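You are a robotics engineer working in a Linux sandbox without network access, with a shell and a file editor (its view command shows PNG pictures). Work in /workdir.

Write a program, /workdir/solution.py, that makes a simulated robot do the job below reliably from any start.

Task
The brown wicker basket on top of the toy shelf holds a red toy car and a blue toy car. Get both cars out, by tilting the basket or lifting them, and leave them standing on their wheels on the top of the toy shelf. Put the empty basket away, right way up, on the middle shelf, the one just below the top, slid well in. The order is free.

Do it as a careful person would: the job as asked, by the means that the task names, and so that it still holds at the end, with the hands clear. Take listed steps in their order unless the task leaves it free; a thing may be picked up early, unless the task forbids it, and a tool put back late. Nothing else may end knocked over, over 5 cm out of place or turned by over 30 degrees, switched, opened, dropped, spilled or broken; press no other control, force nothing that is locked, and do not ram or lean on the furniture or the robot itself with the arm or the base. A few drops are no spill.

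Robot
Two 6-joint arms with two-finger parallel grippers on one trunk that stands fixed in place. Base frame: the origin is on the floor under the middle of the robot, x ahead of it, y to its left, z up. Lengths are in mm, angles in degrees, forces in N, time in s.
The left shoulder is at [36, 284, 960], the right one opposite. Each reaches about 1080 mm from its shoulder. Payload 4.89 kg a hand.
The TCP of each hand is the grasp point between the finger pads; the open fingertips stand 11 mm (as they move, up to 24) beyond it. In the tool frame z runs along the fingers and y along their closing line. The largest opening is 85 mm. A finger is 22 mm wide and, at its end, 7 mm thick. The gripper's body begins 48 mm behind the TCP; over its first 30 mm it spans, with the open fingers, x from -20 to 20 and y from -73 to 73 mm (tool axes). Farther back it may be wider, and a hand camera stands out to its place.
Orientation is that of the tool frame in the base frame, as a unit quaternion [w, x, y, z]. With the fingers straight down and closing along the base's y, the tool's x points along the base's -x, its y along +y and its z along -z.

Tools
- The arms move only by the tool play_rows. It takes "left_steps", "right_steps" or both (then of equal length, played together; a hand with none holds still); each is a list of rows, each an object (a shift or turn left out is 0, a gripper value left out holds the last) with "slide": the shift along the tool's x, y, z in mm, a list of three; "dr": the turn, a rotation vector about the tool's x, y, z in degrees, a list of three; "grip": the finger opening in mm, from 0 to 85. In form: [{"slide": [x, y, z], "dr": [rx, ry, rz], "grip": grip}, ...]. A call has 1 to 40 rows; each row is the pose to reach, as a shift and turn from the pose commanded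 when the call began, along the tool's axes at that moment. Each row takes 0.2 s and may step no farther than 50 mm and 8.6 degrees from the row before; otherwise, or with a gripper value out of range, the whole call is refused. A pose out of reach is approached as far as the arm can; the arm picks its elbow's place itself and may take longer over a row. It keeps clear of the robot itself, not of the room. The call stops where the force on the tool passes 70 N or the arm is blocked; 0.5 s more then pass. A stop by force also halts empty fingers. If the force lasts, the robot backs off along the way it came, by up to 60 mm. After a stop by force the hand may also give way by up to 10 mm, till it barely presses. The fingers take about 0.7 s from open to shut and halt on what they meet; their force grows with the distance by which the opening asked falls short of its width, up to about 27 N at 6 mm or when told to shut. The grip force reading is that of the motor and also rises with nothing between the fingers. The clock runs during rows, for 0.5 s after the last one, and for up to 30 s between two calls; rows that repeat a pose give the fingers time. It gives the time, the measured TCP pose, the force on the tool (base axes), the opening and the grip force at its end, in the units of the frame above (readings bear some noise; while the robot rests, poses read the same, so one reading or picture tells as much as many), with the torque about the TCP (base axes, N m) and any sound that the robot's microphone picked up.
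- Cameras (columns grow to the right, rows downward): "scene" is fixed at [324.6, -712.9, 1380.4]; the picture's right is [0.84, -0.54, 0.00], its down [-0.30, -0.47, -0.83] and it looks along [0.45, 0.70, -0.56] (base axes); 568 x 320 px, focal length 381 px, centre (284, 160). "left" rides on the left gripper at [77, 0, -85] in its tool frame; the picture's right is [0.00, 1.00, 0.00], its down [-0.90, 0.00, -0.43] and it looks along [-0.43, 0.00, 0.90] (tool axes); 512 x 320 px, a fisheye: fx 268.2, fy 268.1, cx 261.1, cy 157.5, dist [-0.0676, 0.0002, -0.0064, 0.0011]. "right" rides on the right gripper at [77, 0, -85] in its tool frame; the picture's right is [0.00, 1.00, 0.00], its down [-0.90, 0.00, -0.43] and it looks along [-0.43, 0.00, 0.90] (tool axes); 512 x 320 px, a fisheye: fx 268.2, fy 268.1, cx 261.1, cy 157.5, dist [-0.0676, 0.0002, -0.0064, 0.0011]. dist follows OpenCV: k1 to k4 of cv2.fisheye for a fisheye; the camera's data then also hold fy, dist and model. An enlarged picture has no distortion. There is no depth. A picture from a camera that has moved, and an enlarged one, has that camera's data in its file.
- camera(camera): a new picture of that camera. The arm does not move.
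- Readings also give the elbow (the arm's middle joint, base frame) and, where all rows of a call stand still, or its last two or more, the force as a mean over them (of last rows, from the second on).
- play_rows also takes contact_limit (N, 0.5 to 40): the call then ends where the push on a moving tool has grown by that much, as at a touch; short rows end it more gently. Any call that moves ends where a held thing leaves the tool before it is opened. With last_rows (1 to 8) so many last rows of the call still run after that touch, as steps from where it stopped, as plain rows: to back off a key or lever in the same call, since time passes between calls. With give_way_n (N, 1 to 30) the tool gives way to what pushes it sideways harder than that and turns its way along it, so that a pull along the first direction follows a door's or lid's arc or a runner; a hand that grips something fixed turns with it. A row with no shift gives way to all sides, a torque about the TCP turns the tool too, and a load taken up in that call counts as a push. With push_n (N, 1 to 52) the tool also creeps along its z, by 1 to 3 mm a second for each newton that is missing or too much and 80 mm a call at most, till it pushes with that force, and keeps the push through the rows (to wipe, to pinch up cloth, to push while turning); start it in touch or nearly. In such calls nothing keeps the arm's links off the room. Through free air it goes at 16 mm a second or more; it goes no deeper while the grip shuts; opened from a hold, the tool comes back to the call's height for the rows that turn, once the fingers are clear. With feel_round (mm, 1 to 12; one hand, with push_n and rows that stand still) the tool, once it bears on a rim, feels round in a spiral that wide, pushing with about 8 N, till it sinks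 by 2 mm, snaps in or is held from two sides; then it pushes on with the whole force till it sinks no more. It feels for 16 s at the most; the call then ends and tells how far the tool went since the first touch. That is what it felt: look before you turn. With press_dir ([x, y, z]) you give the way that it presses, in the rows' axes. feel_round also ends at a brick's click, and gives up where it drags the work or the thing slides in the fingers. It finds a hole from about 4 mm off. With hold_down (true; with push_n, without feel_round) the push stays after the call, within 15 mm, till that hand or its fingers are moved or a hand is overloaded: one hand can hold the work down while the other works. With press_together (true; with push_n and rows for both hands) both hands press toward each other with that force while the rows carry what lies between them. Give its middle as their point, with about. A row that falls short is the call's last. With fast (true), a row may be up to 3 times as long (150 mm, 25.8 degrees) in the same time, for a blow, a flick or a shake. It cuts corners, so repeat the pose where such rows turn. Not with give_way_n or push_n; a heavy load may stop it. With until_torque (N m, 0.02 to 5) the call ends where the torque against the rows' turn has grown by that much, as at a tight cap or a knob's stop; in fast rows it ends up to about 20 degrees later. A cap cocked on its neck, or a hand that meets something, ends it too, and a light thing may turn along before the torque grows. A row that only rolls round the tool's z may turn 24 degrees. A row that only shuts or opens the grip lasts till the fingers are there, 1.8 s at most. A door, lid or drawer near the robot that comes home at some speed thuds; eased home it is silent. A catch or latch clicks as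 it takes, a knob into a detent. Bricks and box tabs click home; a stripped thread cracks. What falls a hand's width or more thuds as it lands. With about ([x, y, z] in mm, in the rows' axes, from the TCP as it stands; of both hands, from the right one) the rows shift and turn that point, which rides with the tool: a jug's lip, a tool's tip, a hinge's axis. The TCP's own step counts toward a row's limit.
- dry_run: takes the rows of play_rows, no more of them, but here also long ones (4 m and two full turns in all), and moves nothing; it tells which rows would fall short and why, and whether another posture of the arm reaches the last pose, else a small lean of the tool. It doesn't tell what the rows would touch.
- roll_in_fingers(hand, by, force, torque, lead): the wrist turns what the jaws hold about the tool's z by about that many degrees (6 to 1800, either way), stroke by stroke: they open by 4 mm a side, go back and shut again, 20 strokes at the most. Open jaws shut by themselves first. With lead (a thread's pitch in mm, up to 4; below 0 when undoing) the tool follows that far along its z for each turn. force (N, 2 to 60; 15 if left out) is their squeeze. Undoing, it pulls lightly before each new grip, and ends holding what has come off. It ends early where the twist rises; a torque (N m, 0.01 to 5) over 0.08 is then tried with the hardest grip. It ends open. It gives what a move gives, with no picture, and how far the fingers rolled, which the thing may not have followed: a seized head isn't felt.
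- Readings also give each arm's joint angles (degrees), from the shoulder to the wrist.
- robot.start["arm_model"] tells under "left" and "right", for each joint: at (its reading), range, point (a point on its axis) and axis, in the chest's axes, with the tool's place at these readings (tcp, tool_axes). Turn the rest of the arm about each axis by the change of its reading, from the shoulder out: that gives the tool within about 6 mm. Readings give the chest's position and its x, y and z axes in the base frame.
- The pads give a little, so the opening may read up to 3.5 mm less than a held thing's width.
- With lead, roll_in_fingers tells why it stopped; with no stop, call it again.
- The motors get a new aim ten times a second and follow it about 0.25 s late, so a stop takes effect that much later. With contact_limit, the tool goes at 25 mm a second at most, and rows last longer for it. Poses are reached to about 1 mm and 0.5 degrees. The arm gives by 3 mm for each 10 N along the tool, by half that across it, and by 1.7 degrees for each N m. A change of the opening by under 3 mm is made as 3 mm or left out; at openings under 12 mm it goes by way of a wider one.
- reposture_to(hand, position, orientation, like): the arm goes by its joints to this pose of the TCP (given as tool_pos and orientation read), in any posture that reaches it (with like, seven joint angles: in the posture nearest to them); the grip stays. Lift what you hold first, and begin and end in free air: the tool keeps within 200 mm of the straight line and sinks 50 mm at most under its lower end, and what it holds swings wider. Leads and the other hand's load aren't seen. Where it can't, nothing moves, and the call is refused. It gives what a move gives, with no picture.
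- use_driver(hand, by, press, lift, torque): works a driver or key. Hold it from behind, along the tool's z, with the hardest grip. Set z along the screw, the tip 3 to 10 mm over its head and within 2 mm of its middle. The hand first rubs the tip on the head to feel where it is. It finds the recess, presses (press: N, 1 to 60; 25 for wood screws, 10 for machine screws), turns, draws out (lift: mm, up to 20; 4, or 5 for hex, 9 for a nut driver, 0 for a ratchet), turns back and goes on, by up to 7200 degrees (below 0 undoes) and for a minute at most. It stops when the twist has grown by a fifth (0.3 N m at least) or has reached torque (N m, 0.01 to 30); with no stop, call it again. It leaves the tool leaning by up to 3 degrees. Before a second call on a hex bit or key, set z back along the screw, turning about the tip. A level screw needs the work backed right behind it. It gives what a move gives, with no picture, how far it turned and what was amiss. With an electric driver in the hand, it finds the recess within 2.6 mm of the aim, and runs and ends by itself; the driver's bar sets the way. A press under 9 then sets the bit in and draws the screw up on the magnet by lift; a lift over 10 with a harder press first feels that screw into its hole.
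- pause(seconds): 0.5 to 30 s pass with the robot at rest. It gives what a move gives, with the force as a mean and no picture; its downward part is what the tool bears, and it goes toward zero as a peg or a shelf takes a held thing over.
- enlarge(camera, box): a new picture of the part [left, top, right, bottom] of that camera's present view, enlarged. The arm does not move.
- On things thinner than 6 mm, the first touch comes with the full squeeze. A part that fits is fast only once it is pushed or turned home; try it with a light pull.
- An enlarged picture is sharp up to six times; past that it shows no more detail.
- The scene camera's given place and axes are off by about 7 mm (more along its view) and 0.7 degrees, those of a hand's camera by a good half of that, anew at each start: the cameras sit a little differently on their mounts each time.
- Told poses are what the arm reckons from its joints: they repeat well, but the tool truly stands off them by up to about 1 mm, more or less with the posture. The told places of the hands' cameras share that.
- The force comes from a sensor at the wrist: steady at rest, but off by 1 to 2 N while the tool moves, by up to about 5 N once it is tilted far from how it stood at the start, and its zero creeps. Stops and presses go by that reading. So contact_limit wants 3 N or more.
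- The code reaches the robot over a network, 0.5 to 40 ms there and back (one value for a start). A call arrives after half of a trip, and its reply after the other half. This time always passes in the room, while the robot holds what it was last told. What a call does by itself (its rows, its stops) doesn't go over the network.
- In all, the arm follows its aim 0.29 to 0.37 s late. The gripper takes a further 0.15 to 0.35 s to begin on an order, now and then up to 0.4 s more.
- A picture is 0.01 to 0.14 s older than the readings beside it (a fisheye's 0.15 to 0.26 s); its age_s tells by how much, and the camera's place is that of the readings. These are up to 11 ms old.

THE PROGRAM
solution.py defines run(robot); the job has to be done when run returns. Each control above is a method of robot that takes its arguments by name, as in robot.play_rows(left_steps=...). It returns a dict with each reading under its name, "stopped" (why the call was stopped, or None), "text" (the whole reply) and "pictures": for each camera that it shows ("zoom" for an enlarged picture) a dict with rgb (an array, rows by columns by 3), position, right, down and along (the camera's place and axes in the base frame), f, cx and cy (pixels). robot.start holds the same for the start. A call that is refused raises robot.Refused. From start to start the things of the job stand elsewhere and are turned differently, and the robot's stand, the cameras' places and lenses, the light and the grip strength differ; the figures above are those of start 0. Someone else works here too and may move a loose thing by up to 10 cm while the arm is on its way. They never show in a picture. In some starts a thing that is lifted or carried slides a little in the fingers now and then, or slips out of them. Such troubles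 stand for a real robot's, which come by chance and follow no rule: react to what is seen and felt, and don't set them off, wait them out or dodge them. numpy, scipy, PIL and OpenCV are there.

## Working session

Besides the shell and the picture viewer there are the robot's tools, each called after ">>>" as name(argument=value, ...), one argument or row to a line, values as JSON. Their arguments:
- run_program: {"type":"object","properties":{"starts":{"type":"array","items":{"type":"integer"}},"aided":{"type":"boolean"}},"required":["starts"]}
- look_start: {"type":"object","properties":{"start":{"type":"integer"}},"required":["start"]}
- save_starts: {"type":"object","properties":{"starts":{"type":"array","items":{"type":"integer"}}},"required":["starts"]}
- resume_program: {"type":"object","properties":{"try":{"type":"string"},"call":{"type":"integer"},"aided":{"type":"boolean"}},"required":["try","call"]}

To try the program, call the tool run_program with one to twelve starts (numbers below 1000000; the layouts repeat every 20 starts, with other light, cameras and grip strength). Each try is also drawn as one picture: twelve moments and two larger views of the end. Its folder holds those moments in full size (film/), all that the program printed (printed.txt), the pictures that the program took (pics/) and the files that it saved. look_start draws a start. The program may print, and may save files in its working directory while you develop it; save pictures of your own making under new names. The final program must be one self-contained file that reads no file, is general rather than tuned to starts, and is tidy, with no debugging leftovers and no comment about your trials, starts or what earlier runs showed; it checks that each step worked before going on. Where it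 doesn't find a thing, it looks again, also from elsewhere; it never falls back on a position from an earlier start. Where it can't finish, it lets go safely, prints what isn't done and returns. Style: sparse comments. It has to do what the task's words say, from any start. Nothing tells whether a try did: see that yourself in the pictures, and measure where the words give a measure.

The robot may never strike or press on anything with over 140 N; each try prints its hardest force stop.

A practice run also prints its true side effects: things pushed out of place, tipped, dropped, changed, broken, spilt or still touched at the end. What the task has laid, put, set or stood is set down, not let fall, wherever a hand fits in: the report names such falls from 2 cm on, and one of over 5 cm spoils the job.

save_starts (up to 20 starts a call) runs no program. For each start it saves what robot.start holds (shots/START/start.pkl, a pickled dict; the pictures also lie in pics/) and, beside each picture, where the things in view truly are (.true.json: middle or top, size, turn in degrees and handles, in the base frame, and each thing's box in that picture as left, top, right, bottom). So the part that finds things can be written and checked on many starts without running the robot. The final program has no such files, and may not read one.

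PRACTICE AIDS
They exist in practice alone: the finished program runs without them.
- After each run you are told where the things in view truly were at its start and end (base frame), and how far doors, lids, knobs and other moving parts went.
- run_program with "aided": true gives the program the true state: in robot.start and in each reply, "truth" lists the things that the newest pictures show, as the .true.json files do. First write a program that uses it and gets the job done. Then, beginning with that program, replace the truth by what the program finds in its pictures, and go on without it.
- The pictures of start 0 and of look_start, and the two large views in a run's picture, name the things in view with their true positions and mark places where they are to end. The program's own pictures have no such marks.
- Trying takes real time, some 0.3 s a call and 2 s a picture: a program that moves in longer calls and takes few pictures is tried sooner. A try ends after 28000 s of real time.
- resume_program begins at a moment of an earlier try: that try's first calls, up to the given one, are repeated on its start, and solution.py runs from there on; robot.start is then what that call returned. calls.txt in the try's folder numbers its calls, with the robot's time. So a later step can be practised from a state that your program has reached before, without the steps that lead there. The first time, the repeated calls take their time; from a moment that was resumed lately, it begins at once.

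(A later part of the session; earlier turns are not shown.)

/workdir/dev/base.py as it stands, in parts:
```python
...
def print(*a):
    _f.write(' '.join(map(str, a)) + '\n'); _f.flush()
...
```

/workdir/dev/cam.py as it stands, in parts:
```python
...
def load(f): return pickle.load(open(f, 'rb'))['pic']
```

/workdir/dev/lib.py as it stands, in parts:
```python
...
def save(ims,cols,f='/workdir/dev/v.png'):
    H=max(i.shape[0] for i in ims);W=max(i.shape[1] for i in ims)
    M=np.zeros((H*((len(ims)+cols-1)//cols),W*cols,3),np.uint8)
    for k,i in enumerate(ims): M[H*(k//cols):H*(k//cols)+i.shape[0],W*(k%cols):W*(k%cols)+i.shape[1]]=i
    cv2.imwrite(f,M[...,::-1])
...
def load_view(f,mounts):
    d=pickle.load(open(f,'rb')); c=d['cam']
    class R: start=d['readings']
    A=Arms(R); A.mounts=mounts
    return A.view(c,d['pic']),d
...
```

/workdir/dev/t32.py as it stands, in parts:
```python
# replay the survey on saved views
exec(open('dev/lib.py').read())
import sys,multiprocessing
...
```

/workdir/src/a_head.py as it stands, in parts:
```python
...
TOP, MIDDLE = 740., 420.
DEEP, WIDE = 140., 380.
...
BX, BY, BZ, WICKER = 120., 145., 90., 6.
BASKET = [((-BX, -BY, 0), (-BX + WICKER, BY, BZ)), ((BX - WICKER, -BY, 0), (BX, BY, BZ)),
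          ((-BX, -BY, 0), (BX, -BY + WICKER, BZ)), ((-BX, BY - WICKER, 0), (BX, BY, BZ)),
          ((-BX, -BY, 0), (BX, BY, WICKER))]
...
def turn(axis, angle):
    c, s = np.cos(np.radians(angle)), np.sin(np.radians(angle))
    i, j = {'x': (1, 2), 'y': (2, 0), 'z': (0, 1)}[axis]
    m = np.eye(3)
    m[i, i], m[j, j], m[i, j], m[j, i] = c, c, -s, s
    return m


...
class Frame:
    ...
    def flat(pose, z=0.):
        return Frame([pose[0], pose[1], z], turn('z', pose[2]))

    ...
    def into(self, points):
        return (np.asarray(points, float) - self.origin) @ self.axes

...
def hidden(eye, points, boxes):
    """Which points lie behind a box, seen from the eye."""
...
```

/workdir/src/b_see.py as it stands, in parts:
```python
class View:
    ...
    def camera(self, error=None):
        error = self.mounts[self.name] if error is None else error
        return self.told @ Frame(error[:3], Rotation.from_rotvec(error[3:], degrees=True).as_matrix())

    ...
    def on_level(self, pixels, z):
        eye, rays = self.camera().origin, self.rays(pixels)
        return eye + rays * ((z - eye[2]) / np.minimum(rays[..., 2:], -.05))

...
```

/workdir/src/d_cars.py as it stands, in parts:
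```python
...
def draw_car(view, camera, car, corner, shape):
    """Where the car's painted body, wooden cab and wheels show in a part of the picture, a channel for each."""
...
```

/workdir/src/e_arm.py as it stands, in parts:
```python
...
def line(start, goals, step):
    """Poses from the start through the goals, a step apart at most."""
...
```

View /workdir/dev/v.png

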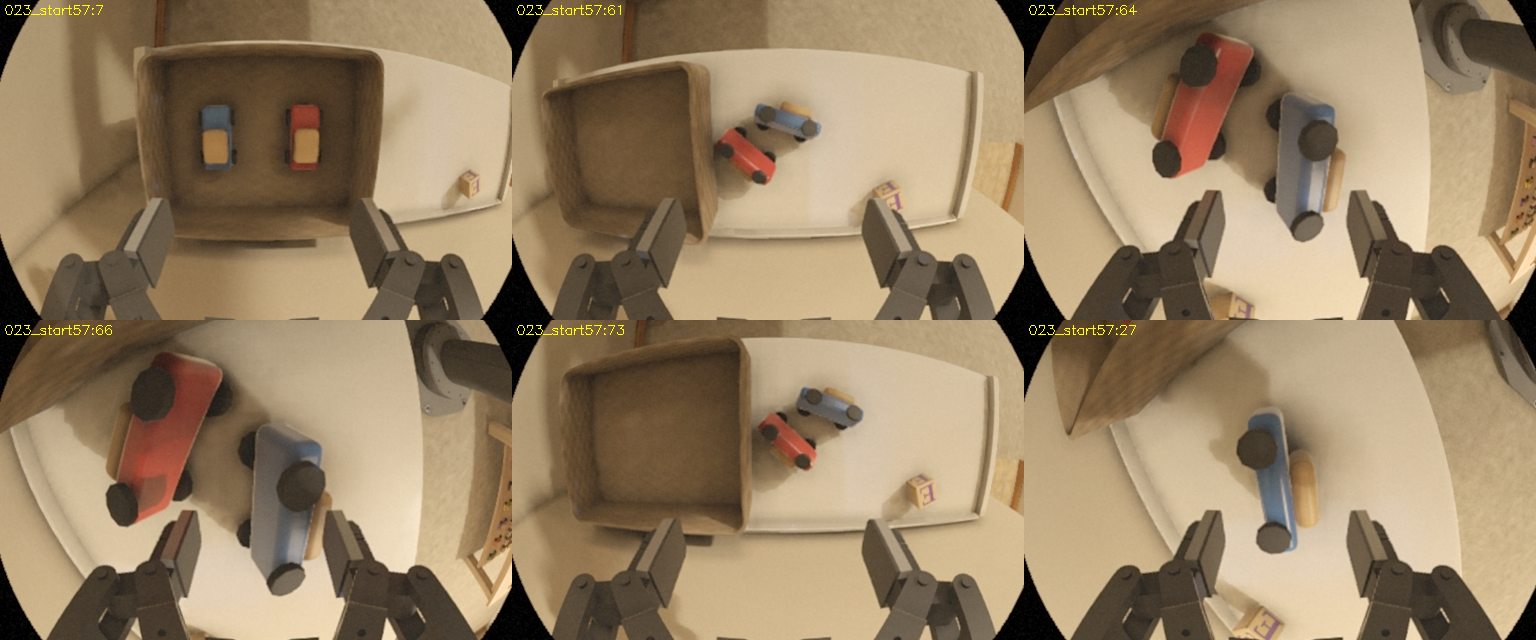

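```bash
cd /workdir; cat > dev/t33.py <<'EOF'
# colour statistics by class
exec(open('dev/lib.py').read())
import multiprocessing
def true_cars(d,v):
    out=[]
    for t in d['truth']:
        if not t['name'].endswith('car') or t['centre'][2]<700: continue
        rolls=[t['tilt'],-t['tilt']] if 45<t['tilt']<170 else [t['tilt']]
        C=[Frame(t['centre'],turn('z',t['yaw']-90+k)@turn('x',r)) for r in rolls for k in ((0,180) if t['tilt']>45 else (0,))]
        b=v.colour[...,1]-v.colour[...,2]; a=v.colour[...,0]-v.colour[...,1]; odd=abs(a-.6*b)+np.maximum(.3-b,0)
        D=[draw_car(v,v.camera(),c,np.zeros(2),v.colour.shape) for c in C]
        k=np.argmax([(np.minimum(odd,.4)-.2)[(m[...,0]>0)&(v.valid>0)].sum()-(v.light-np.median(v.light))[(m[...,2]>0)&(v.valid>0)].sum()*.3 for m in D]); out.append((C[k],D[k],t))
    return out
def job(f):
    d=pickle.load(open(f,'rb'))
    if 'basket' not in d['poses'] or not d['truth'] or d['tag'] in('put','push'): return None
    v,_=load_view(f,d['mounts']); S=Frame.flat(d['poses']['shelf']); B=Frame.flat(d['poses']['basket'],d['level'])
    ab=np.dstack([v.colour[...,0]-v.colour[...,1],v.colour[...,1]-v.colour[...,2],v.light]); P=v.on_level(v.pixels,TOP+25); ok=v.valid>0
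    allowed=((abs(S.into(P)[...,:2])<[DEEP+30,WIDE+20]).all(-1))&ok
    bright=ok&(v.light>np.percentile(v.light[ok],90)); w=np.median(ab[bright],0)
    grey=np.percentile((ab[...,0]+ab[...,1])[ok],15)
    R={'f':f,'w':w,'grey':grey}; rest=allowed.copy()
    for c,m,t in true_cars(d,v):
        rest&=cv2.dilate(m.max(-1),np.ones((25,25),np.uint8))==0
        p=(cv2.erode(m[...,0],np.ones((7,7),np.uint8))>0)&ok
        p&=~hidden(B.into(v.camera().origin),B.into(P.reshape(-1,3)),BASKET[:4]).reshape(p.shape)
        if p.sum()>60 and np.linalg.norm(c.origin-v.camera().origin)<480:
            x=ab[p]; col='red' if np.median(x[:,0]-.6*x[:,1])>.2 else 'blue'; R[col]=x[::max(len(x)//150,1)]; R[col+'_in']=bool((abs(B.into(c.origin)[:2])<[BX,BY]).all()); R[col+'_t']=t['tilt']
            p=(cv2.erode(m[...,2],np.ones((5,5),np.uint8))>0)&ok
            if p.sum()>10: R['wheel']=ab[p][::max(p.sum()//60,1)]
    for t in d['truth']:
        if 'block' in t['name']:
            p=(np.linalg.norm(P-t['centre'],axis=-1)<55)&rest; rest&=~p; R['block']=ab[p][::3]
    R['rest']=ab[rest][::40]
    return R
F=sorted(glob.glob('runs/019_*/v*.pkl')+glob.glob('runs/02[23]_*/v*.pkl'))[::2]
with multiprocessing.Pool() as P: R=[r for r in P.map(job,F) if r]
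pickle.dump(R,open('dev/col.pkl','wb')); print(len(R))
EOF
time python3 dev/t33.py; cat > dev/t34.py <<'EOF'
exec(open('dev/lib.py').read())
R=pickle.load(open('dev/col.pkl','rb')); ims=[]
for rel in (0,1):
  for keys in (('red','blue','block'),('rest','wheel','block')):
    im=np.zeros((420,600,3),np.float32)
    for ch,k in zip((0,2,1),keys):
        X=np.concatenate([r[k][:,:2]-rel*(r['w'][:2]-[.2,.3]) for r in R if k in r]); H=np.histogram2d(X[:,1],X[:,0],(210,300),((-.6,.8),(-.6,1.4)))[0]
        im[...,ch]=cv2.resize(np.log1p(H)/np.log1p(H.max()),None,fx=2,fy=2)[::-1]*255
    im=im.astype(np.uint8)
    for a in np.arange(-.4,1.4,.2): cv2.line(im,(int((a+.6)*300),0),(int((a+.6)*300),420),(70,70,70)); cv2.putText(im,'%.1f'%a,(int((a+.6)*300),415),0,.4,(255,255,255))
    for b in np.arange(-.4,.8,.2): cv2.line(im,(0,int((.8-b)*300)),(600,int((.8-b)*300)),(70,70,70)); cv2.putText(im,'%.1f'%b,(0,int((.8-b)*300)),0,.4,(255,255,255))
    ims.append(im)
save(ims,2); W=np.array([r['w'] for r in R]); np.set_printoptions(precision=2); print(np.percentile(W,[1,10,50,90,99],axis=0))
EOF
python3 dev/t34.py
```

```text
766
[[-0.01  0.11  4.01]
 [ 0.08  0.17  4.45]
 [ 0.12  0.22  5.07]
 [ 0.26  0.41  5.23]
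 [ 0.38  0.53  5.33]]
real	2m43.898s
user	5m9.364s
sys	0m10.499s
```

View /workdir/dev/v.png

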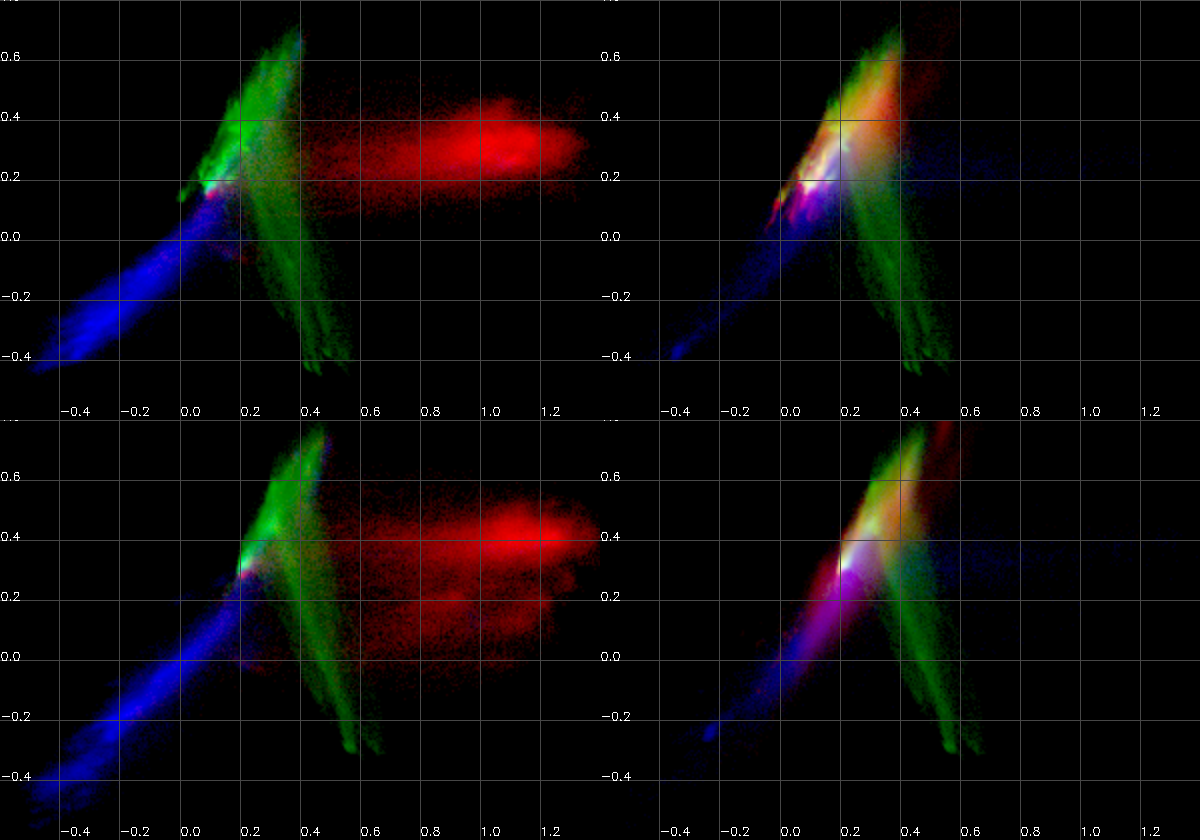

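```bash
cd /workdir && ls . dev src runs && wc -l src/* && cat dev/mk.sh
```

```text
.:
dev
pics
runs
shots
solution.py
src
start0

dev:
base.py
cam.py
col.pkl
drop.txt
e1.py
e2.py
e3.py
e4.py
e5.py
e6.py
e7.py
e8.py
ev.py
inject.txt
jobproto.py
kin.py
lib.py
m0.png
m1.png
m2.png
m3.png
mk.sh
mont.py
puts.py
sum.py
summ.py
sv.py
t1.py
t10.py
t11.py
t12.py
t13.py
t14.py
t15.py
t16.py
t17.py
t18.py
t19.py
t2.py
t20.py
t21.py
t22.py
t23.py
t24.py
t25.py
t26.py
t27.py
t28.py
t29.py
t3.py
t30.py
t31.py
t32.py
t33.py
t34.py
t4.py
t5.py
t6.py
t7.py
t8.py
t9.py
v.png
x1.py
z_dev.py

runs:
002_start12
003_start12
004_start11
004_start6
005_start6
006_start21
006_start22
006_start23
006_start24
006_start25
006_start27
006_start28
006_start29
006_start30
006_start6
007_start22
008_start11
008_start24
008_start25
008_start27
008_start6
009_start11
009_start27
009_start6
010_start32
012_start0
012_start1
012_start11
012_start15
012_start16
012_start21
012_start29
012_start3
012_start36
012_start38
012_start7
012_start9
013_start0
013_start2
014_start1
014_start11
014_start21
014_start24
014_start25
014_start27
014_start3
014_start4
014_start5
014_start6
014_start7
014_start8
015_start3
016_start0
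016_start1
016_start2
016_start24
016_start25
016_start27
016_start4
016_start5
016_start6
016_start7
017_start1
018_start1
019_start0
019_start1
019_start10
019_start11
019_start12
019_start13
019_start14
019_start15
019_start16
019_start2
019_start3
019_start9
020_start40
020_start41
020_start42
020_start43
020_start44
020_start45
020_start46
020_start47
020_start48
020_start49
020_start50
020_start51
021_start41
022_start40
022_start42
022_start43
022_start44
022_start45
022_start46
022_start47
022_start48
022_start49
022_start50
022_start51
022_start52
023_start0
023_start14
023_start3
023_start53
023_start54
023_start55
023_start56
023_start57
023_start58
023_start59

src:
a_head.py
b_see.py
c_find.py
d_cars.py
e_arm.py
f_job.py
g_run.py
  131 src/a_head.py
  239 src/b_see.py
   32 src/c_find.py
  146 src/d_cars.py
  148 src/e_arm.py
  563 src/f_job.py
   38 src/g_run.py
 1297 total
#!/bin/bash
cd /workdir; cat src/[a-y]_*.py ${@} > solution.py; python3 -m pyflakes solution.py 2>/dev/null; python3 -c "exec(open('solution.py').read())"
```

```bash
cd /workdir && cat src/a_head.py src/b_see.py src/d_cars.py
```

```text
"""Lift two toy cars out of a basket, stand them on the shelf's top, put the basket on the middle shelf.

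Lengths are in mm, angles in degrees. A flat pose is (x, y, yaw). The shelf's own frame has x toward
the wall, y to the left and z up from the floor; the basket's has x along its short side.
"""
import collections
import functools
import itertools

import cv2
import numpy as np
from scipy.optimize import least_squares
from scipy.spatial.transform import Rotation

HANDS = ('left', 'right')
COLOURS = ('red', 'blue')
UP = np.array([0., 0., 1.])
DOWN = np.diag([-1., 1., -1.])
LENS = np.array([77., 0., -85.])

TOP, MIDDLE = 740., 420.
DEEP, WIDE = 140., 380.
SHELF = [((-DEEP, -WIDE, TOP - 20), (DEEP, WIDE, TOP)), ((-DEEP, -WIDE, MIDDLE - 20), (DEEP, WIDE, MIDDLE)),
         ((-145, WIDE, 0), (148, 400, 760)), ((-145, -400, 0), (148, -WIDE, 760)),
         ((DEEP, -WIDE, 0), (148, WIDE, 760))]
WALLS = [((148, -900, 0), (600, 560, 2500)), ((-1500, -900, 0), (600, -650, 2500))]
STAND = [((-110, -560, 730), (180, 560, 797)), ((-80, -80, 0), (80, 80, 760))]

BX, BY, BZ, WICKER = 120., 145., 90., 6.
BASKET = [((-BX, -BY, 0), (-BX + WICKER, BY, BZ)), ((BX - WICKER, -BY, 0), (BX, BY, BZ)),
          ((-BX, -BY, 0), (BX, -BY + WICKER, BZ)), ((-BX, BY - WICKER, 0), (BX, BY, BZ)),
          ((-BX, -BY, 0), (BX, BY, WICKER))]


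class Trouble(Exception):
    """The job cannot go on."""


def other_hand(hand):
    return HANDS[hand == 'left']


def turn(axis, angle):
    c, s = np.cos(np.radians(angle)), np.sin(np.radians(angle))
    i, j = {'x': (1, 2), 'y': (2, 0), 'z': (0, 1)}[axis]
    m = np.eye(3)
    m[i, i], m[j, j], m[i, j], m[j, i] = c, c, -s, s
    return m


def wrap(angle, period=360.):
    return (angle + period / 2) % period - period / 2


def angle_between(a, b):
    return np.degrees(Rotation.from_matrix(a.T @ b).magnitude())


class Frame:
    def __init__(self, origin, axes):
        self.origin, self.axes = np.array(origin, float), axes

    @staticmethod
    def flat(pose, z=0.):
        return Frame([pose[0], pose[1], z], turn('z', pose[2]))

    @property
    def yaw(self):
        return np.degrees(np.arctan2(self.axes[1, 0], self.axes[0, 0]))

    def out(self, points):
        return np.asarray(points, float) @ self.axes.T + self.origin

    def into(self, points):
        return (np.asarray(points, float) - self.origin) @ self.axes

    def __matmul__(self, other):
        return Frame(self.out(other.origin), self.axes @ other.axes)

    def inverse(self):
        return Frame(-self.origin @ self.axes, self.axes.T)

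    def moved(self, shift):
        return Frame(self.origin + shift, self.axes)

    def back(self, distance):
        return self.moved(-distance * self.axes[:, 2])

    def raised(self, z):
        return self.moved(UP * max(z - self.origin[2], 0))


def box_distance(points, boxes):
    """The distance from each point to the nearest box, below zero inside it."""
    axes, nearest = np.ascontiguousarray(np.moveaxis(points, -1, 0)), np.inf
    for lo, hi in boxes:
        x, y, z = (abs(p - (a + b) / 2) - (b - a) / 2 for p, a, b in zip(axes, lo, hi))
        outside = np.sqrt(sum(np.maximum(d, 0) ** 2 for d in (x, y, z)))
        nearest = np.minimum(nearest, outside + np.minimum(np.maximum(np.maximum(x, y), z), 0))
    return nearest


def distance_to(points, obstacles):
    return np.min([box_distance(frame.into(points), boxes) for frame, boxes in obstacles], 0)


def corners(lo, hi):
    return np.array(list(itertools.product(*zip(lo, hi))), float)


def hidden(eye, points, boxes):
    """Which points lie behind a box, seen from the eye."""
    lo, hi = np.array(boxes, float).transpose(1, 0, 2)
    ray = (points - eye)[:, None] + 1e-9
    a, b = (lo + .4 - eye) / ray, (hi - .4 - eye) / ray
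    near, far = np.minimum(a, b).max(-1), np.maximum(a, b).min(-1)
    return ((near < far) & (near < 1) & (far > 0)).any(-1)


def finger_tip(opening):
    """How far the fingertips stand beyond the TCP."""
    return np.interp(opening, [0, 20, 40, 60, 85], [24.5, 24, 22, 18.5, 11])


def finger_boxes(opening):
    half, tip = opening / 2, finger_tip(opening)
    parts = [((-11, half, tip - 38), (11, half + 8, tip)), ((-11, half, tip - 38), (11, half + 14, tip - 6)),
             ((-15, half + 1, tip - 56), (15, half + 32, tip - 37)),
             ((-19, max(half - 8, 7), -95), (19, 62 + opening / 7, tip - 55))]
    mirrored = [((a[0], -b[1], a[2]), (b[0], -a[1], b[2])) for a, b in parts]
    return parts + mirrored + [((-20, -42, -100), (20, 42, -48))]


class View:
    """A picture with its camera. `mounts` holds what is known of each camera's mounting error."""

    def __init__(self, name, picture, mounts, tool=None, opening=85.):
        self.name, self.data, self.mounts, self.tool = name, picture, mounts, tool
        self.colour = np.log(cv2.GaussianBlur(picture['rgb'].astype(np.float32), (0, 0), .8) + 4)
        self.light, self.cool = self.colour.mean(-1), 2 * (self.colour[..., 2] - self.colour[..., 0])
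        self.fisheye = picture.get('model') == 'fisheye'
        self.focal = np.array([picture['f'], picture.get('fy', picture['f'])])
        self.centre = np.array([picture['cx'], picture['cy']]) - .5
        self.told = Frame(picture['position'], np.array([picture[k] for k in ('right', 'down', 'along')], float).T)
        rows, cols = self.light.shape
        self.pixels = np.stack(np.meshgrid(np.arange(cols), np.arange(rows)), -1)
        self.inside = np.zeros((rows, cols), np.uint8)
        self.inside[2:-2, 2:-2] = 1
        if self.fisheye:
            self.inside[np.linalg.norm(self.pixels - self.centre, axis=-1) > 252] = 0
        self.valid = self.inside.copy()
        if tool is not None:
            self.mask(tool, finger_boxes(opening), 4)

    def camera(self, error=None):
        error = self.mounts[self.name] if error is None else error
        return self.told @ Frame(error[:3], Rotation.from_rotvec(error[3:], degrees=True).as_matrix())

    def bend(self, angle):
        k, a2 = self.data['dist'], angle * angle
        return 1 + a2 * (k[0] + a2 * (k[1] + a2 * (k[2] + a2 * k[3])))

    def project(self, points, camera=None):
        d = (camera or self.camera()).into(points)
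        r = np.hypot(d[..., 0], d[..., 1]) + 1e-9
        angle = np.minimum(np.arctan2(r, d[..., 2]), 1.45)
        spread = angle * self.bend(angle) if self.fisheye else np.tan(angle)
        return d[..., :2] * (spread / r)[..., None] * self.focal + self.centre

    def rays(self, pixels):
        xy = (np.asarray(pixels, float) - self.centre) / self.focal
        r = np.linalg.norm(xy, axis=-1) + 1e-9
        angle = r if self.fisheye else np.arctan(r)
        for _ in range(6 * self.fisheye):
            angle = np.minimum(r / self.bend(angle), 1.45)
        return np.concatenate([xy * (np.sin(angle) / r)[..., None], np.cos(angle)[..., None]], -1) @ self.camera().axes.T

    def on_level(self, pixels, z):
        eye, rays = self.camera().origin, self.rays(pixels)
        return eye + rays * ((z - eye[2]) / np.minimum(rays[..., 2:], -.05))

    def mask(self, frame, boxes, grow):
        cover = np.zeros_like(self.valid)
        for box in boxes:
            outline = cv2.convexHull(np.clip(self.project(frame.out(corners(*box))), -3000, 3000).astype(np.int32))
            cv2.fillConvexPoly(cover, outline, 1)
        self.valid[cv2.dilate(cover, np.ones((2 * grow + 1,) * 2, np.uint8)) > 0] = 0

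    def mask_spheres(self, centres, radii):
        eye, rays = self.camera().origin, self.rays(self.pixels)
        for offset, radius in zip(centres - eye, radii):
            self.valid[rays @ offset > np.sqrt(max(offset @ offset - radius ** 2, 0))] = 0

    @staticmethod
    def sample(image, pixels, how=cv2.INTER_LINEAR):
        pixels = np.clip(pixels, -3000, 3000).astype(np.float32)
        return cv2.remap(image, pixels[..., 0], pixels[..., 1], how)


def search_rectangle(views, images, z, half, signs, yaws, keep, allowed=None):
    """Flat poses at which the images show a level rectangle, best first.

    signs: for its near, far, right and left side, 1 if brighter inside, -1 if darker, 0 for either.
    """
    cell = 5.
    grid = np.stack(np.meshgrid(np.arange(150, 1450, cell), np.arange(-900, 900, cell), [z], indexing='ij'), -1)[:, :, 0]
    slopes = []
    for view, image in zip(views, images):
        pixels = view.project(grid)
        seen = cv2.erode(view.sample(view.valid, pixels, cv2.INTER_NEAREST), np.ones((5, 5), np.uint8))
        gx, gy = np.gradient(cv2.GaussianBlur(view.sample(cv2.GaussianBlur(image, (0, 0), 1.), pixels), (0, 0), .8))
        size = np.hypot(gx, gy) + 1e-9
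        slopes.append((gx / size, gy / size, seen * size / (size + .03)))
    reach = int(np.hypot(*half) / cell) + 2
    found = []
    for yaw in yaws:
        axes, score = turn('z', yaw)[:2, :2], 0
        for side, sign in enumerate(signs):
            k, way = side // 2, side % 2 * 2 - 1
            outward = axes[:, k] * way
            fit = 0
            for gx, gy, weight in slopes:
                agree = -(gx * outward[0] + gy * outward[1])
                fit = fit + weight * (np.maximum(agree * sign, 0) if sign else .7 * abs(agree)) ** 5
            line = outward * half[k] + np.arange(-half[1 - k], half[1 - k], cell)[:, None] * axes[:, 1 - k]
            kernel = np.zeros((2 * reach + 1,) * 2, np.float32)
            kernel[tuple((np.round(line / cell).astype(int) + reach).T)] = 1 / len(line)
            fit = cv2.filter2D(cv2.GaussianBlur(fit.astype(np.float32), (0, 0), 1.), -1, kernel, borderType=cv2.BORDER_CONSTANT)
            score = score + np.sqrt(np.maximum(fit, 0) + .02)
        if allowed is not None:
            score = score * allowed(grid)
        peaks = np.argwhere((score == cv2.dilate(score, np.ones((7, 7), np.uint8))) & (score > .8 * score.max()))
        found += [(score[i, j], np.array([grid[i, j, 0], grid[i, j, 1], yaw])) for i, j in peaks]
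    best = []
    for _, pose in sorted(found, key=lambda f: -f[0]):
        if all(np.hypot(*(pose - p)[:2]) > 16 or abs(pose[2] - p[2]) > 7 for p in best):
            best.append(pose)
        if len(best) == keep:
            break
    return best


def edge_model(lines, spacing):
    """Points along edges: place, direction, and the way into the darker side (zero if unknown)."""
    out = []
    for a, b, *dark in lines:
        length = np.linalg.norm(np.subtract(b, a))
        n, along = max(int(length / spacing), 2), np.subtract(b, a) / length
        places = a + np.outer((np.arange(n) + .5) / n * length, along)
        out.append(np.stack(np.broadcast_arrays(places, along, dark[0] if dark else 0.), 1))
    return np.concatenate(out)


@functools.lru_cache(None)
def shelf_edges():
    lines = [((-DEEP, -WIDE, z), (-DEEP, WIDE, z)) for z in (TOP, TOP - 20, MIDDLE, MIDDLE - 20)]
    lines += [((x, -WIDE, 760), (x, WIDE, 760), (way, 0, 0)) for x, way in ((DEEP, -1), (148, 1))]
    for s, (y, way) in itertools.product((-1, 1), ((WIDE, -1), (400, 1))):
        lines += [((-140, s * y, 760), (140, s * y, 760), (0, s * way, 0)), ((-145, s * y, 450), (-145, s * y, 750))]
    return edge_model(lines, 20)


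def basket_edges(eye):
    """The basket's outline as seen from the eye."""
    lines = []
    for k, way in itertools.product((0, 1), (-1, 1)):
        outward, along = np.eye(3)[k] * way, np.eye(3)[1 - k] * ((BX, BY)[1 - k] - 22)
        facing = eye @ outward > (BX, BY)[k]
        middle = outward * ((BX, BY)[k] - 1) + UP * (3 if facing else BZ - 1)
        lines.append((middle - along, middle + along, UP * facing - outward))
    return edge_model(lines, 10)


@functools.lru_cache(None)
def finger_edges():
    """Edges of the open fingers and their knuckles, in the tool frame."""
    lines = [((-8, 42.5, 11), (8, 42.5, 11), (0, 1, -1)), ((-11, 42.5, 8), (-11, 42.5, -19), (1, 1, 0)),
             ((11, 43.6, 5), (11, 43.6, -25), (0, -1, 0)), ((11, 49, -4), (11, 49, -25), (0, 1, 0)),
             ((11, 52.2, -7), (11, 52.2, -26), (0, -1, 0)), ((11, 44.5, -26.8), (11, 48, -26.8), (0, 0, -1)),
             ((11, 57, -34.3), (11, 63, -36.5), (0, 0, -1)), ((11, 65.5, -34.2), (11, 71.5, -34.2), (0, 0, -1)),
             ((11, 74, -42), (11, 72.6, -54), (0, -1, 0))]
    return edge_model(np.r_[lines, np.multiply(lines, [1, -1, 1])], 3)


def align_on_fingers(views):
    """Find how far each hand's camera is shifted on its mount, from where the open fingers show."""
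    steps = np.arange(-13., 14)
    shifts = np.stack(np.meshgrid(steps, steps, 1.5 * steps[1::3]), -1).reshape(-1, 3)
    places, along, dark = finger_edges().transpose(1, 0, 2)
    for hand in HANDS:
        score = -.005 * (shifts ** 2).sum(1)
        for view in (v for v in views if v.name == hand):
            offsets = (shifts @ view.told.axes.T)[:, None]
            pixels, ahead, darker = (view.project(view.tool.out(places + step) - offsets, view.told) for step in (0, along, dark))
            normal = (ahead - pixels)[..., ::-1] * [-1, 1]
            normal *= (np.sign(((darker - pixels) * normal).sum(-1)) / np.linalg.norm(normal, axis=-1))[..., None]
            contrast = view.sample(view.light, pixels - 1.5 * normal) - view.sample(view.light, pixels + 1.5 * normal)
            score = score + (np.maximum(contrast, 0) / (abs(contrast) + .15)).sum(1)
        views[0].mounts[hand] = np.r_[shifts[score.argmax()], 0, 0, 0]


def match_edges(view, image, frame, edges, blockers, reach, valid):
    """For the visible edge points: their place in the model, the image edge near them, its normal and its worth."""
    eye = view.camera().origin
    points = frame.out(edges[:, 0])
    pixels = view.project(points)
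    ok = view.sample(valid, pixels[None], cv2.INTER_NEAREST)[0] > 0
    for owner, boxes in blockers:
        ok &= ~hidden(owner.into(eye), owner.into(points), boxes)
    along = view.project(frame.out(edges[:, 0] + edges[:, 1])) - pixels
    along /= np.linalg.norm(along, axis=1)[:, None] + 1e-9
    normal = along[:, ::-1] * [-1, 1]
    dark = np.sign(((view.project(frame.out(edges[:, 0] + edges[:, 2])) - pixels) * normal).sum(1))
    edges, pixels, along, normal, dark = edges[ok], pixels[ok], along[ok], normal[ok], dark[ok]
    if not len(edges):
        return edges[:, 0], pixels, normal, np.zeros(0), np.zeros(0)
    steps = np.arange(-reach - 1, reach + 1.01, .5)
    line = pixels[:, None] + steps[:, None] * normal[:, None]
    profile = np.mean([view.sample(image, line + t * along[:, None]) for t in (-3, -1, 1, 3)], 0)
    slope = profile[:, 2:] - profile[:, :-2]
    size = abs(slope) * (slope * dark[:, None] <= 0) * view.sample(valid, line[:, 1:-1], cv2.INTER_NEAREST)
    before, here, after = size[:, :-2], size[:, 1:-1], size[:, 2:]
    offsets = steps[2:-2]
    worth = (here > before) * (here >= after) * here ** 2 / (here ** 2 + .025 ** 2)
    at = np.arange(len(edges)), (worth * np.sqrt(here) / (1 + (2 * offsets / reach) ** 2)).argmax(1)
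    offset = offsets[at[1]] + .25 * (before - after)[at] / np.minimum((before - 2 * here + after)[at], -1e-9) * (worth[at] > 0)
    return edges[:, 0], pixels + offset[:, None] * normal, normal, worth[at], offset


def match_scene(views, poses, name, reach, level):
    frames = {k: Frame.flat(pose, level * (k == 'basket')) for k, pose in poses.items()}
    frame, blockers = frames[name], [(frames['shelf'], SHELF)]
    if name == 'basket':
        return [match_edges(v, v.cool, frame, basket_edges(frame.into(v.camera().origin)), blockers, reach, v.valid) for v in views]
    blockers += [(frames['basket'], BASKET)] if 'basket' in frames else []
    return [match_edges(v, v.light, frame, shelf_edges(), blockers, reach, v.valid) for v in views]


def support(views, poses, name, level=TOP):
    """The share of a thing's visible edges that the pictures bear out."""
    matches = match_scene(views, poses, name, 3, level)
    worth, offset = (np.concatenate([m[i] for m in matches]) for i in (3, 4))
    return float((worth / (1 + (offset / 2) ** 4)).sum() / (len(worth) + 15))


def fit_scene(views, poses, free, level=TOP, reaches=(7, 4, 3), calibrate=False):
    """Refine the poses named in `free` on the pictures' edges, and with `calibrate` the cameras' mounts too."""
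    poses, mounts = dict(poses), views[0].mounts
    cameras = sorted({v.name for v in views}) if calibrate else []

    def unpack(x):
        return dict(zip(free, x[:3 * len(free)].reshape(-1, 3))), dict(zip(cameras, x[3 * len(free):].reshape(-1, 6)))

    def misfit(change):
        now, errors = unpack(start + change)
        out = [change[:3 * len(free)] / 40] + [e / [3, 3, 3, .35, .35, .35] for e in errors.values()]
        for view, name, (points, targets, normals, worth, _) in matches:
            frame = view.tool if name == 'tool' else Frame.flat(now[name], level * (name == 'basket'))
            miss = ((view.project(frame.out(points), view.camera(errors.get(view.name))) - targets) * normals).sum(1)
            out.append(.6 * np.sign(miss) * np.sqrt(worth * np.log1p((4 * miss / reach) ** 2)))
        return np.concatenate(out)

    for reach in reaches:
        matches = [(v, name, m) for name in free for v, m in zip(views, match_scene(views, poses, name, reach, level))]
        matches += [(v, 'tool', match_edges(v, v.light, v.tool, finger_edges(), [], reach, v.inside)) for v in views if calibrate]
        start = np.concatenate([poses[name] for name in free] + [mounts[c] for c in cameras])
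        now, errors = unpack(start + least_squares(misfit, 0 * start, max_nfev=6).x)
        poses.update(now)
        mounts.update(errors)
    return poses


def rounded(lo, hi, r):
    middle, half = (np.array(hi) + lo) / 2, (np.array(hi) - lo) / 2
    return np.concatenate([middle + corners(-h, h) for h in half - r * (1 - np.eye(3))] + [middle + corners(-half, half) * (1 - .42 * r / half)])


def wheel(x, side):
    return [(x + 12 * np.cos(a), side * y, -8 + 12 * np.sin(a)) for a in np.arange(16) * np.pi / 8 for y in (19, 25)]


# A car's frame has its origin in the middle of its extent, x toward the bonnet and z up.
CAR_PARTS = np.array([rounded((-45, -19, -14), (45, 19, 6), 5), rounded((-32, -16, 3), (14, 16, 20), 5)]
                     + [wheel(x, side) for side in (-1, 1) for x in (-28, 28)])
CAR = [((-45, -25, -20), (45, 25, 6)), ((-32, -16, 6), (14, 16, 20))]
RESTS = (0, 115, -115, 180, 90, -90)
Grasp = collections.namedtuple('Grasp', 'cost tool held width opening firm')


def resting(pose, roll, level):
    axes = turn('z', pose[2]) @ turn('x', roll)
    return Frame([pose[0], pose[1], level - (CAR_PARTS @ axes[2]).min()], axes)


def paint(view, colour):
    """For each pixel, by how much it has this colour. Below zero it has not."""
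    a, b = view.colour[..., 0] - view.colour[..., 1], view.colour[..., 1] - view.colour[..., 2]
    return {'red': np.minimum(a - .4 * b - .45, 4 * b), 'blue': np.minimum(-a - b - .1, .6 - 4 * a),
            'violet': np.minimum.reduce([a - b - .36, a - .21, -.04 - b])}[colour]


def draw_car(view, camera, car, corner, shape):
    """Where the car's painted body, wooden cab and wheels show in a part of the picture, a channel for each."""
    eye = car.into(camera.origin)
    outlines = np.round((view.project(car.out(CAR_PARTS), camera) - corner) * 16).astype(np.int32)
    order = [0, 1 if eye[2] > 6 else -1] + [2 if eye[1] < -19 else -2] * 2 + [2 if eye[1] > 19 else -2] * 2
    image = np.zeros(shape, np.uint8)
    for k in np.argsort(order):
        cv2.fillConvexPoly(image, cv2.convexHull(outlines[k]), np.eye(3)[min(k, 2)].tolist(), cv2.LINE_8, 4)
    return image


def find_car(view, colour, shelf, basket):
    """The frame of the car of this colour, on the shelf's top or in the basket, or None."""
    camera, places = view.camera(), view.on_level(view.pixels, TOP + 25)
    allowed = (abs(shelf.into(places)[..., :2]) < [DEEP + 30, WIDE + 20]).all(-1)
    if basket is not None:
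        allowed |= (abs(basket.into(places)[..., :2]) < [BX, BY]).all(-1)
    tint = paint(view, colour)
    coloured = (tint > 0) & allowed & (view.valid > 0)
    area = (np.linalg.norm(places - camera.origin, axis=-1) / view.focal[0]) ** 2
    n, labels = cv2.connectedComponents(cv2.dilate(coloured.astype(np.uint8), np.ones((9, 9), np.uint8)))
    sizes = np.bincount(labels[coloured], area[coloured], n)
    if sizes.max() < 200:
        return None
    blob = (labels == sizes.argmax()) & coloured
    blob = coloured & (np.linalg.norm(places - places[blob].mean(0), axis=-1) < 90)
    middle = np.average(places[blob], 0, area[blob])
    around = view.pixels[(np.linalg.norm(places - middle, axis=-1) < 85) & (view.inside > 0)]
    corner = around.min(0)
    part = np.s_[corner[1]:around[:, 1].max() + 1, corner[0]:around[:, 0].max() + 1]
    plain = ~coloured[part] & (view.valid[part] > 0)
    painted = np.clip((tint[part] - (np.percentile(tint[blob], 70) + np.percentile(tint[part][plain], 80)) / 2) / .12, -1, 1)
    level = TOP
    warmth, light = cv2.GaussianBlur(view.colour[..., 1] - view.colour[..., 2], (0, 0), 1.)[part], view.light[part]
    wood = np.minimum((warmth - np.median(warmth[plain]) - .09) / .06, -painted)
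    rubber = np.minimum.reduce([(np.median(light[plain]) - light - .3) / .2, (.27 - warmth) / .08, -painted])
    sure = np.dstack([painted, np.clip(wood, -1, 1), np.clip(rubber, -.3, 1)]) * view.valid[part][..., None]
    if basket is not None:
        level += WICKER * (abs(basket.into(middle)[:2]) < [BX, BY]).all()
        behind = hidden(basket.into(camera.origin), basket.into(places[part].reshape(-1, 3)), BASKET[:4])
        sure[behind.reshape(painted.shape) & (painted < 0)] = 0
    sure = (sure * area[part][..., None] / 3500).astype(np.float32)

    def agreement(pose, roll):
        return float(draw_car(view, camera, resting(pose, roll, level), corner, sure.shape).ravel() @ sure.ravel())

    def climb(pose, roll, steps):
        score = agreement(pose, roll)
        for step in steps:
            for _ in range(8):
                tried = [pose + step * move for move in np.r_[np.eye(3), -np.eye(3)] * [1, 1, 2]]
                better, other = max(((agreement(p, roll), p) for p in tried), key=lambda t: t[0])
                if better <= score:
                    break
                score, pose = better, other
        return score + .03 * (roll == 0) - .03 * (abs(roll) == 90), pose, roll

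    def centred(yaw, roll):
        drawn = draw_car(view, camera, resting((*middle[:2], yaw), roll, level), corner, sure.shape)
        weight = drawn[..., 0] * view.valid[part] * area[part] + 1e-9
        return np.r_[2 * middle[:2] - np.tensordot(weight / weight.sum(), places[part])[:2], yaw]

    fits = []
    for roll in RESTS:
        guesses = [centred(yaw, roll) for yaw in range(0, 360, 15)]
        scores = np.array([agreement(pose, roll) for pose in guesses])
        peaks = np.flatnonzero(scores >= np.maximum(np.roll(scores, 1), np.roll(scores, -1)))
        fits += [climb(guesses[k], roll, (5,)) for k in sorted(peaks, key=lambda k: -scores[k])[:3]]
    fits = [climb(pose, roll, (2.5, 1, .5)) for _, pose, roll in sorted(fits, key=lambda f: -f[0])[:5]]
    score, pose, roll = max(fits, key=lambda f: f[0])
    return resting(pose, roll, level) if score > .14 else None


def find_clutter(view, shelf):
    """Boxes, in the shelf's frame, round the letter block on the shelf's top."""
    places = shelf.into(view.on_level(view.pixels, TOP + 30))
    steep = view.rays(view.pixels)[..., 2] < -.7
    seen = (paint(view, 'violet') > 0) & (view.valid > 0) & (abs(places[..., :2]) < [DEEP + 10, WIDE + 10]).all(-1) & steep
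    seen &= cv2.dilate((np.maximum(paint(view, 'red'), paint(view, 'blue')) > .12).astype(np.uint8), np.ones((5, 5), np.uint8)) == 0
    if seen.sum() < 12:
        return []
    x, y, _ = np.median(places[seen], 0)
    return [((x - 32, y - 32, TOP), (x + 32, y + 32, TOP + 42))]


def car_holds(up, level):
    """Where fingers can pinch a car: middle, closing axis, width, depth, the tips' least height. The first is firm.

    A car that lies on its roof on the shelf's top is taken shallowly, so that it can be set down tilted.
    """
    if abs(up[1]) > abs(up[2]):
        return [((-3, 0, 3), 2, 34, 10, 4), ((-26, 0, 0), 2, 40, 10, 4), ((28, 0, -7), 2, 26, 10, 4)]
    depth = 13 if up[2] > 0 else 7 if level == TOP else 20
    holds = [((0, 0, -8), 1, 38, depth, 4), ((-28, 0, -8), 1, 50, 6, 4), ((28, 0, -8), 1, 50, 6, 4)]
    return holds + [((-9, 0, 13), 0, 46, 5, 28)] if up[2] > 0 else holds


def car_grasps(car, level):
    """Ways to take a car. `held` is the tool in the car's frame once the squeeze has set the car square."""
    up = car.axes[2]
    k = 1 if abs(up[1]) > abs(up[2]) else 2
    down = -np.sign(up[k]) * np.eye(3)[k]
    for (n, (middle, axis, width, depth, height)), way, pitch, lean, spare in itertools.product(
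            enumerate(car_holds(up, level)), (1, -1), (0, 12, -12, 24, -24, 36, -36), (0, 9, -9, 18, -18), (26, 16)):
        closing = way * np.eye(3)[axis]
        axes = np.array([np.cross(closing, down), closing, down]).T @ turn('y', pitch)
        tool = car @ Frame(middle, axes @ turn('x', lean))
        reach = depth - finger_tip(width)
        lowest = min(tool.out(hand_points(opening) + reach * UP)[:, 2].min() for opening in (width, width + spare))
        short = max(level + height - lowest, 0) / -tool.axes[2, 2]
        along = Frame((reach - short) * UP, np.eye(3))
        cost = .15 * abs(pitch) + (.3 if up[2] > .9 else .5) * abs(lean) + .3 * (26 - spare) + .3 * short + 3 * (n > 0)
        firm = n == 0 and abs(pitch) < 30 and (abs(lean) < 10 or up[2] > -.9)
        if short < depth + 4:
            yield Grasp(cost, tool @ along, Frame(middle, axes) @ along, width, width + spare, firm)
```

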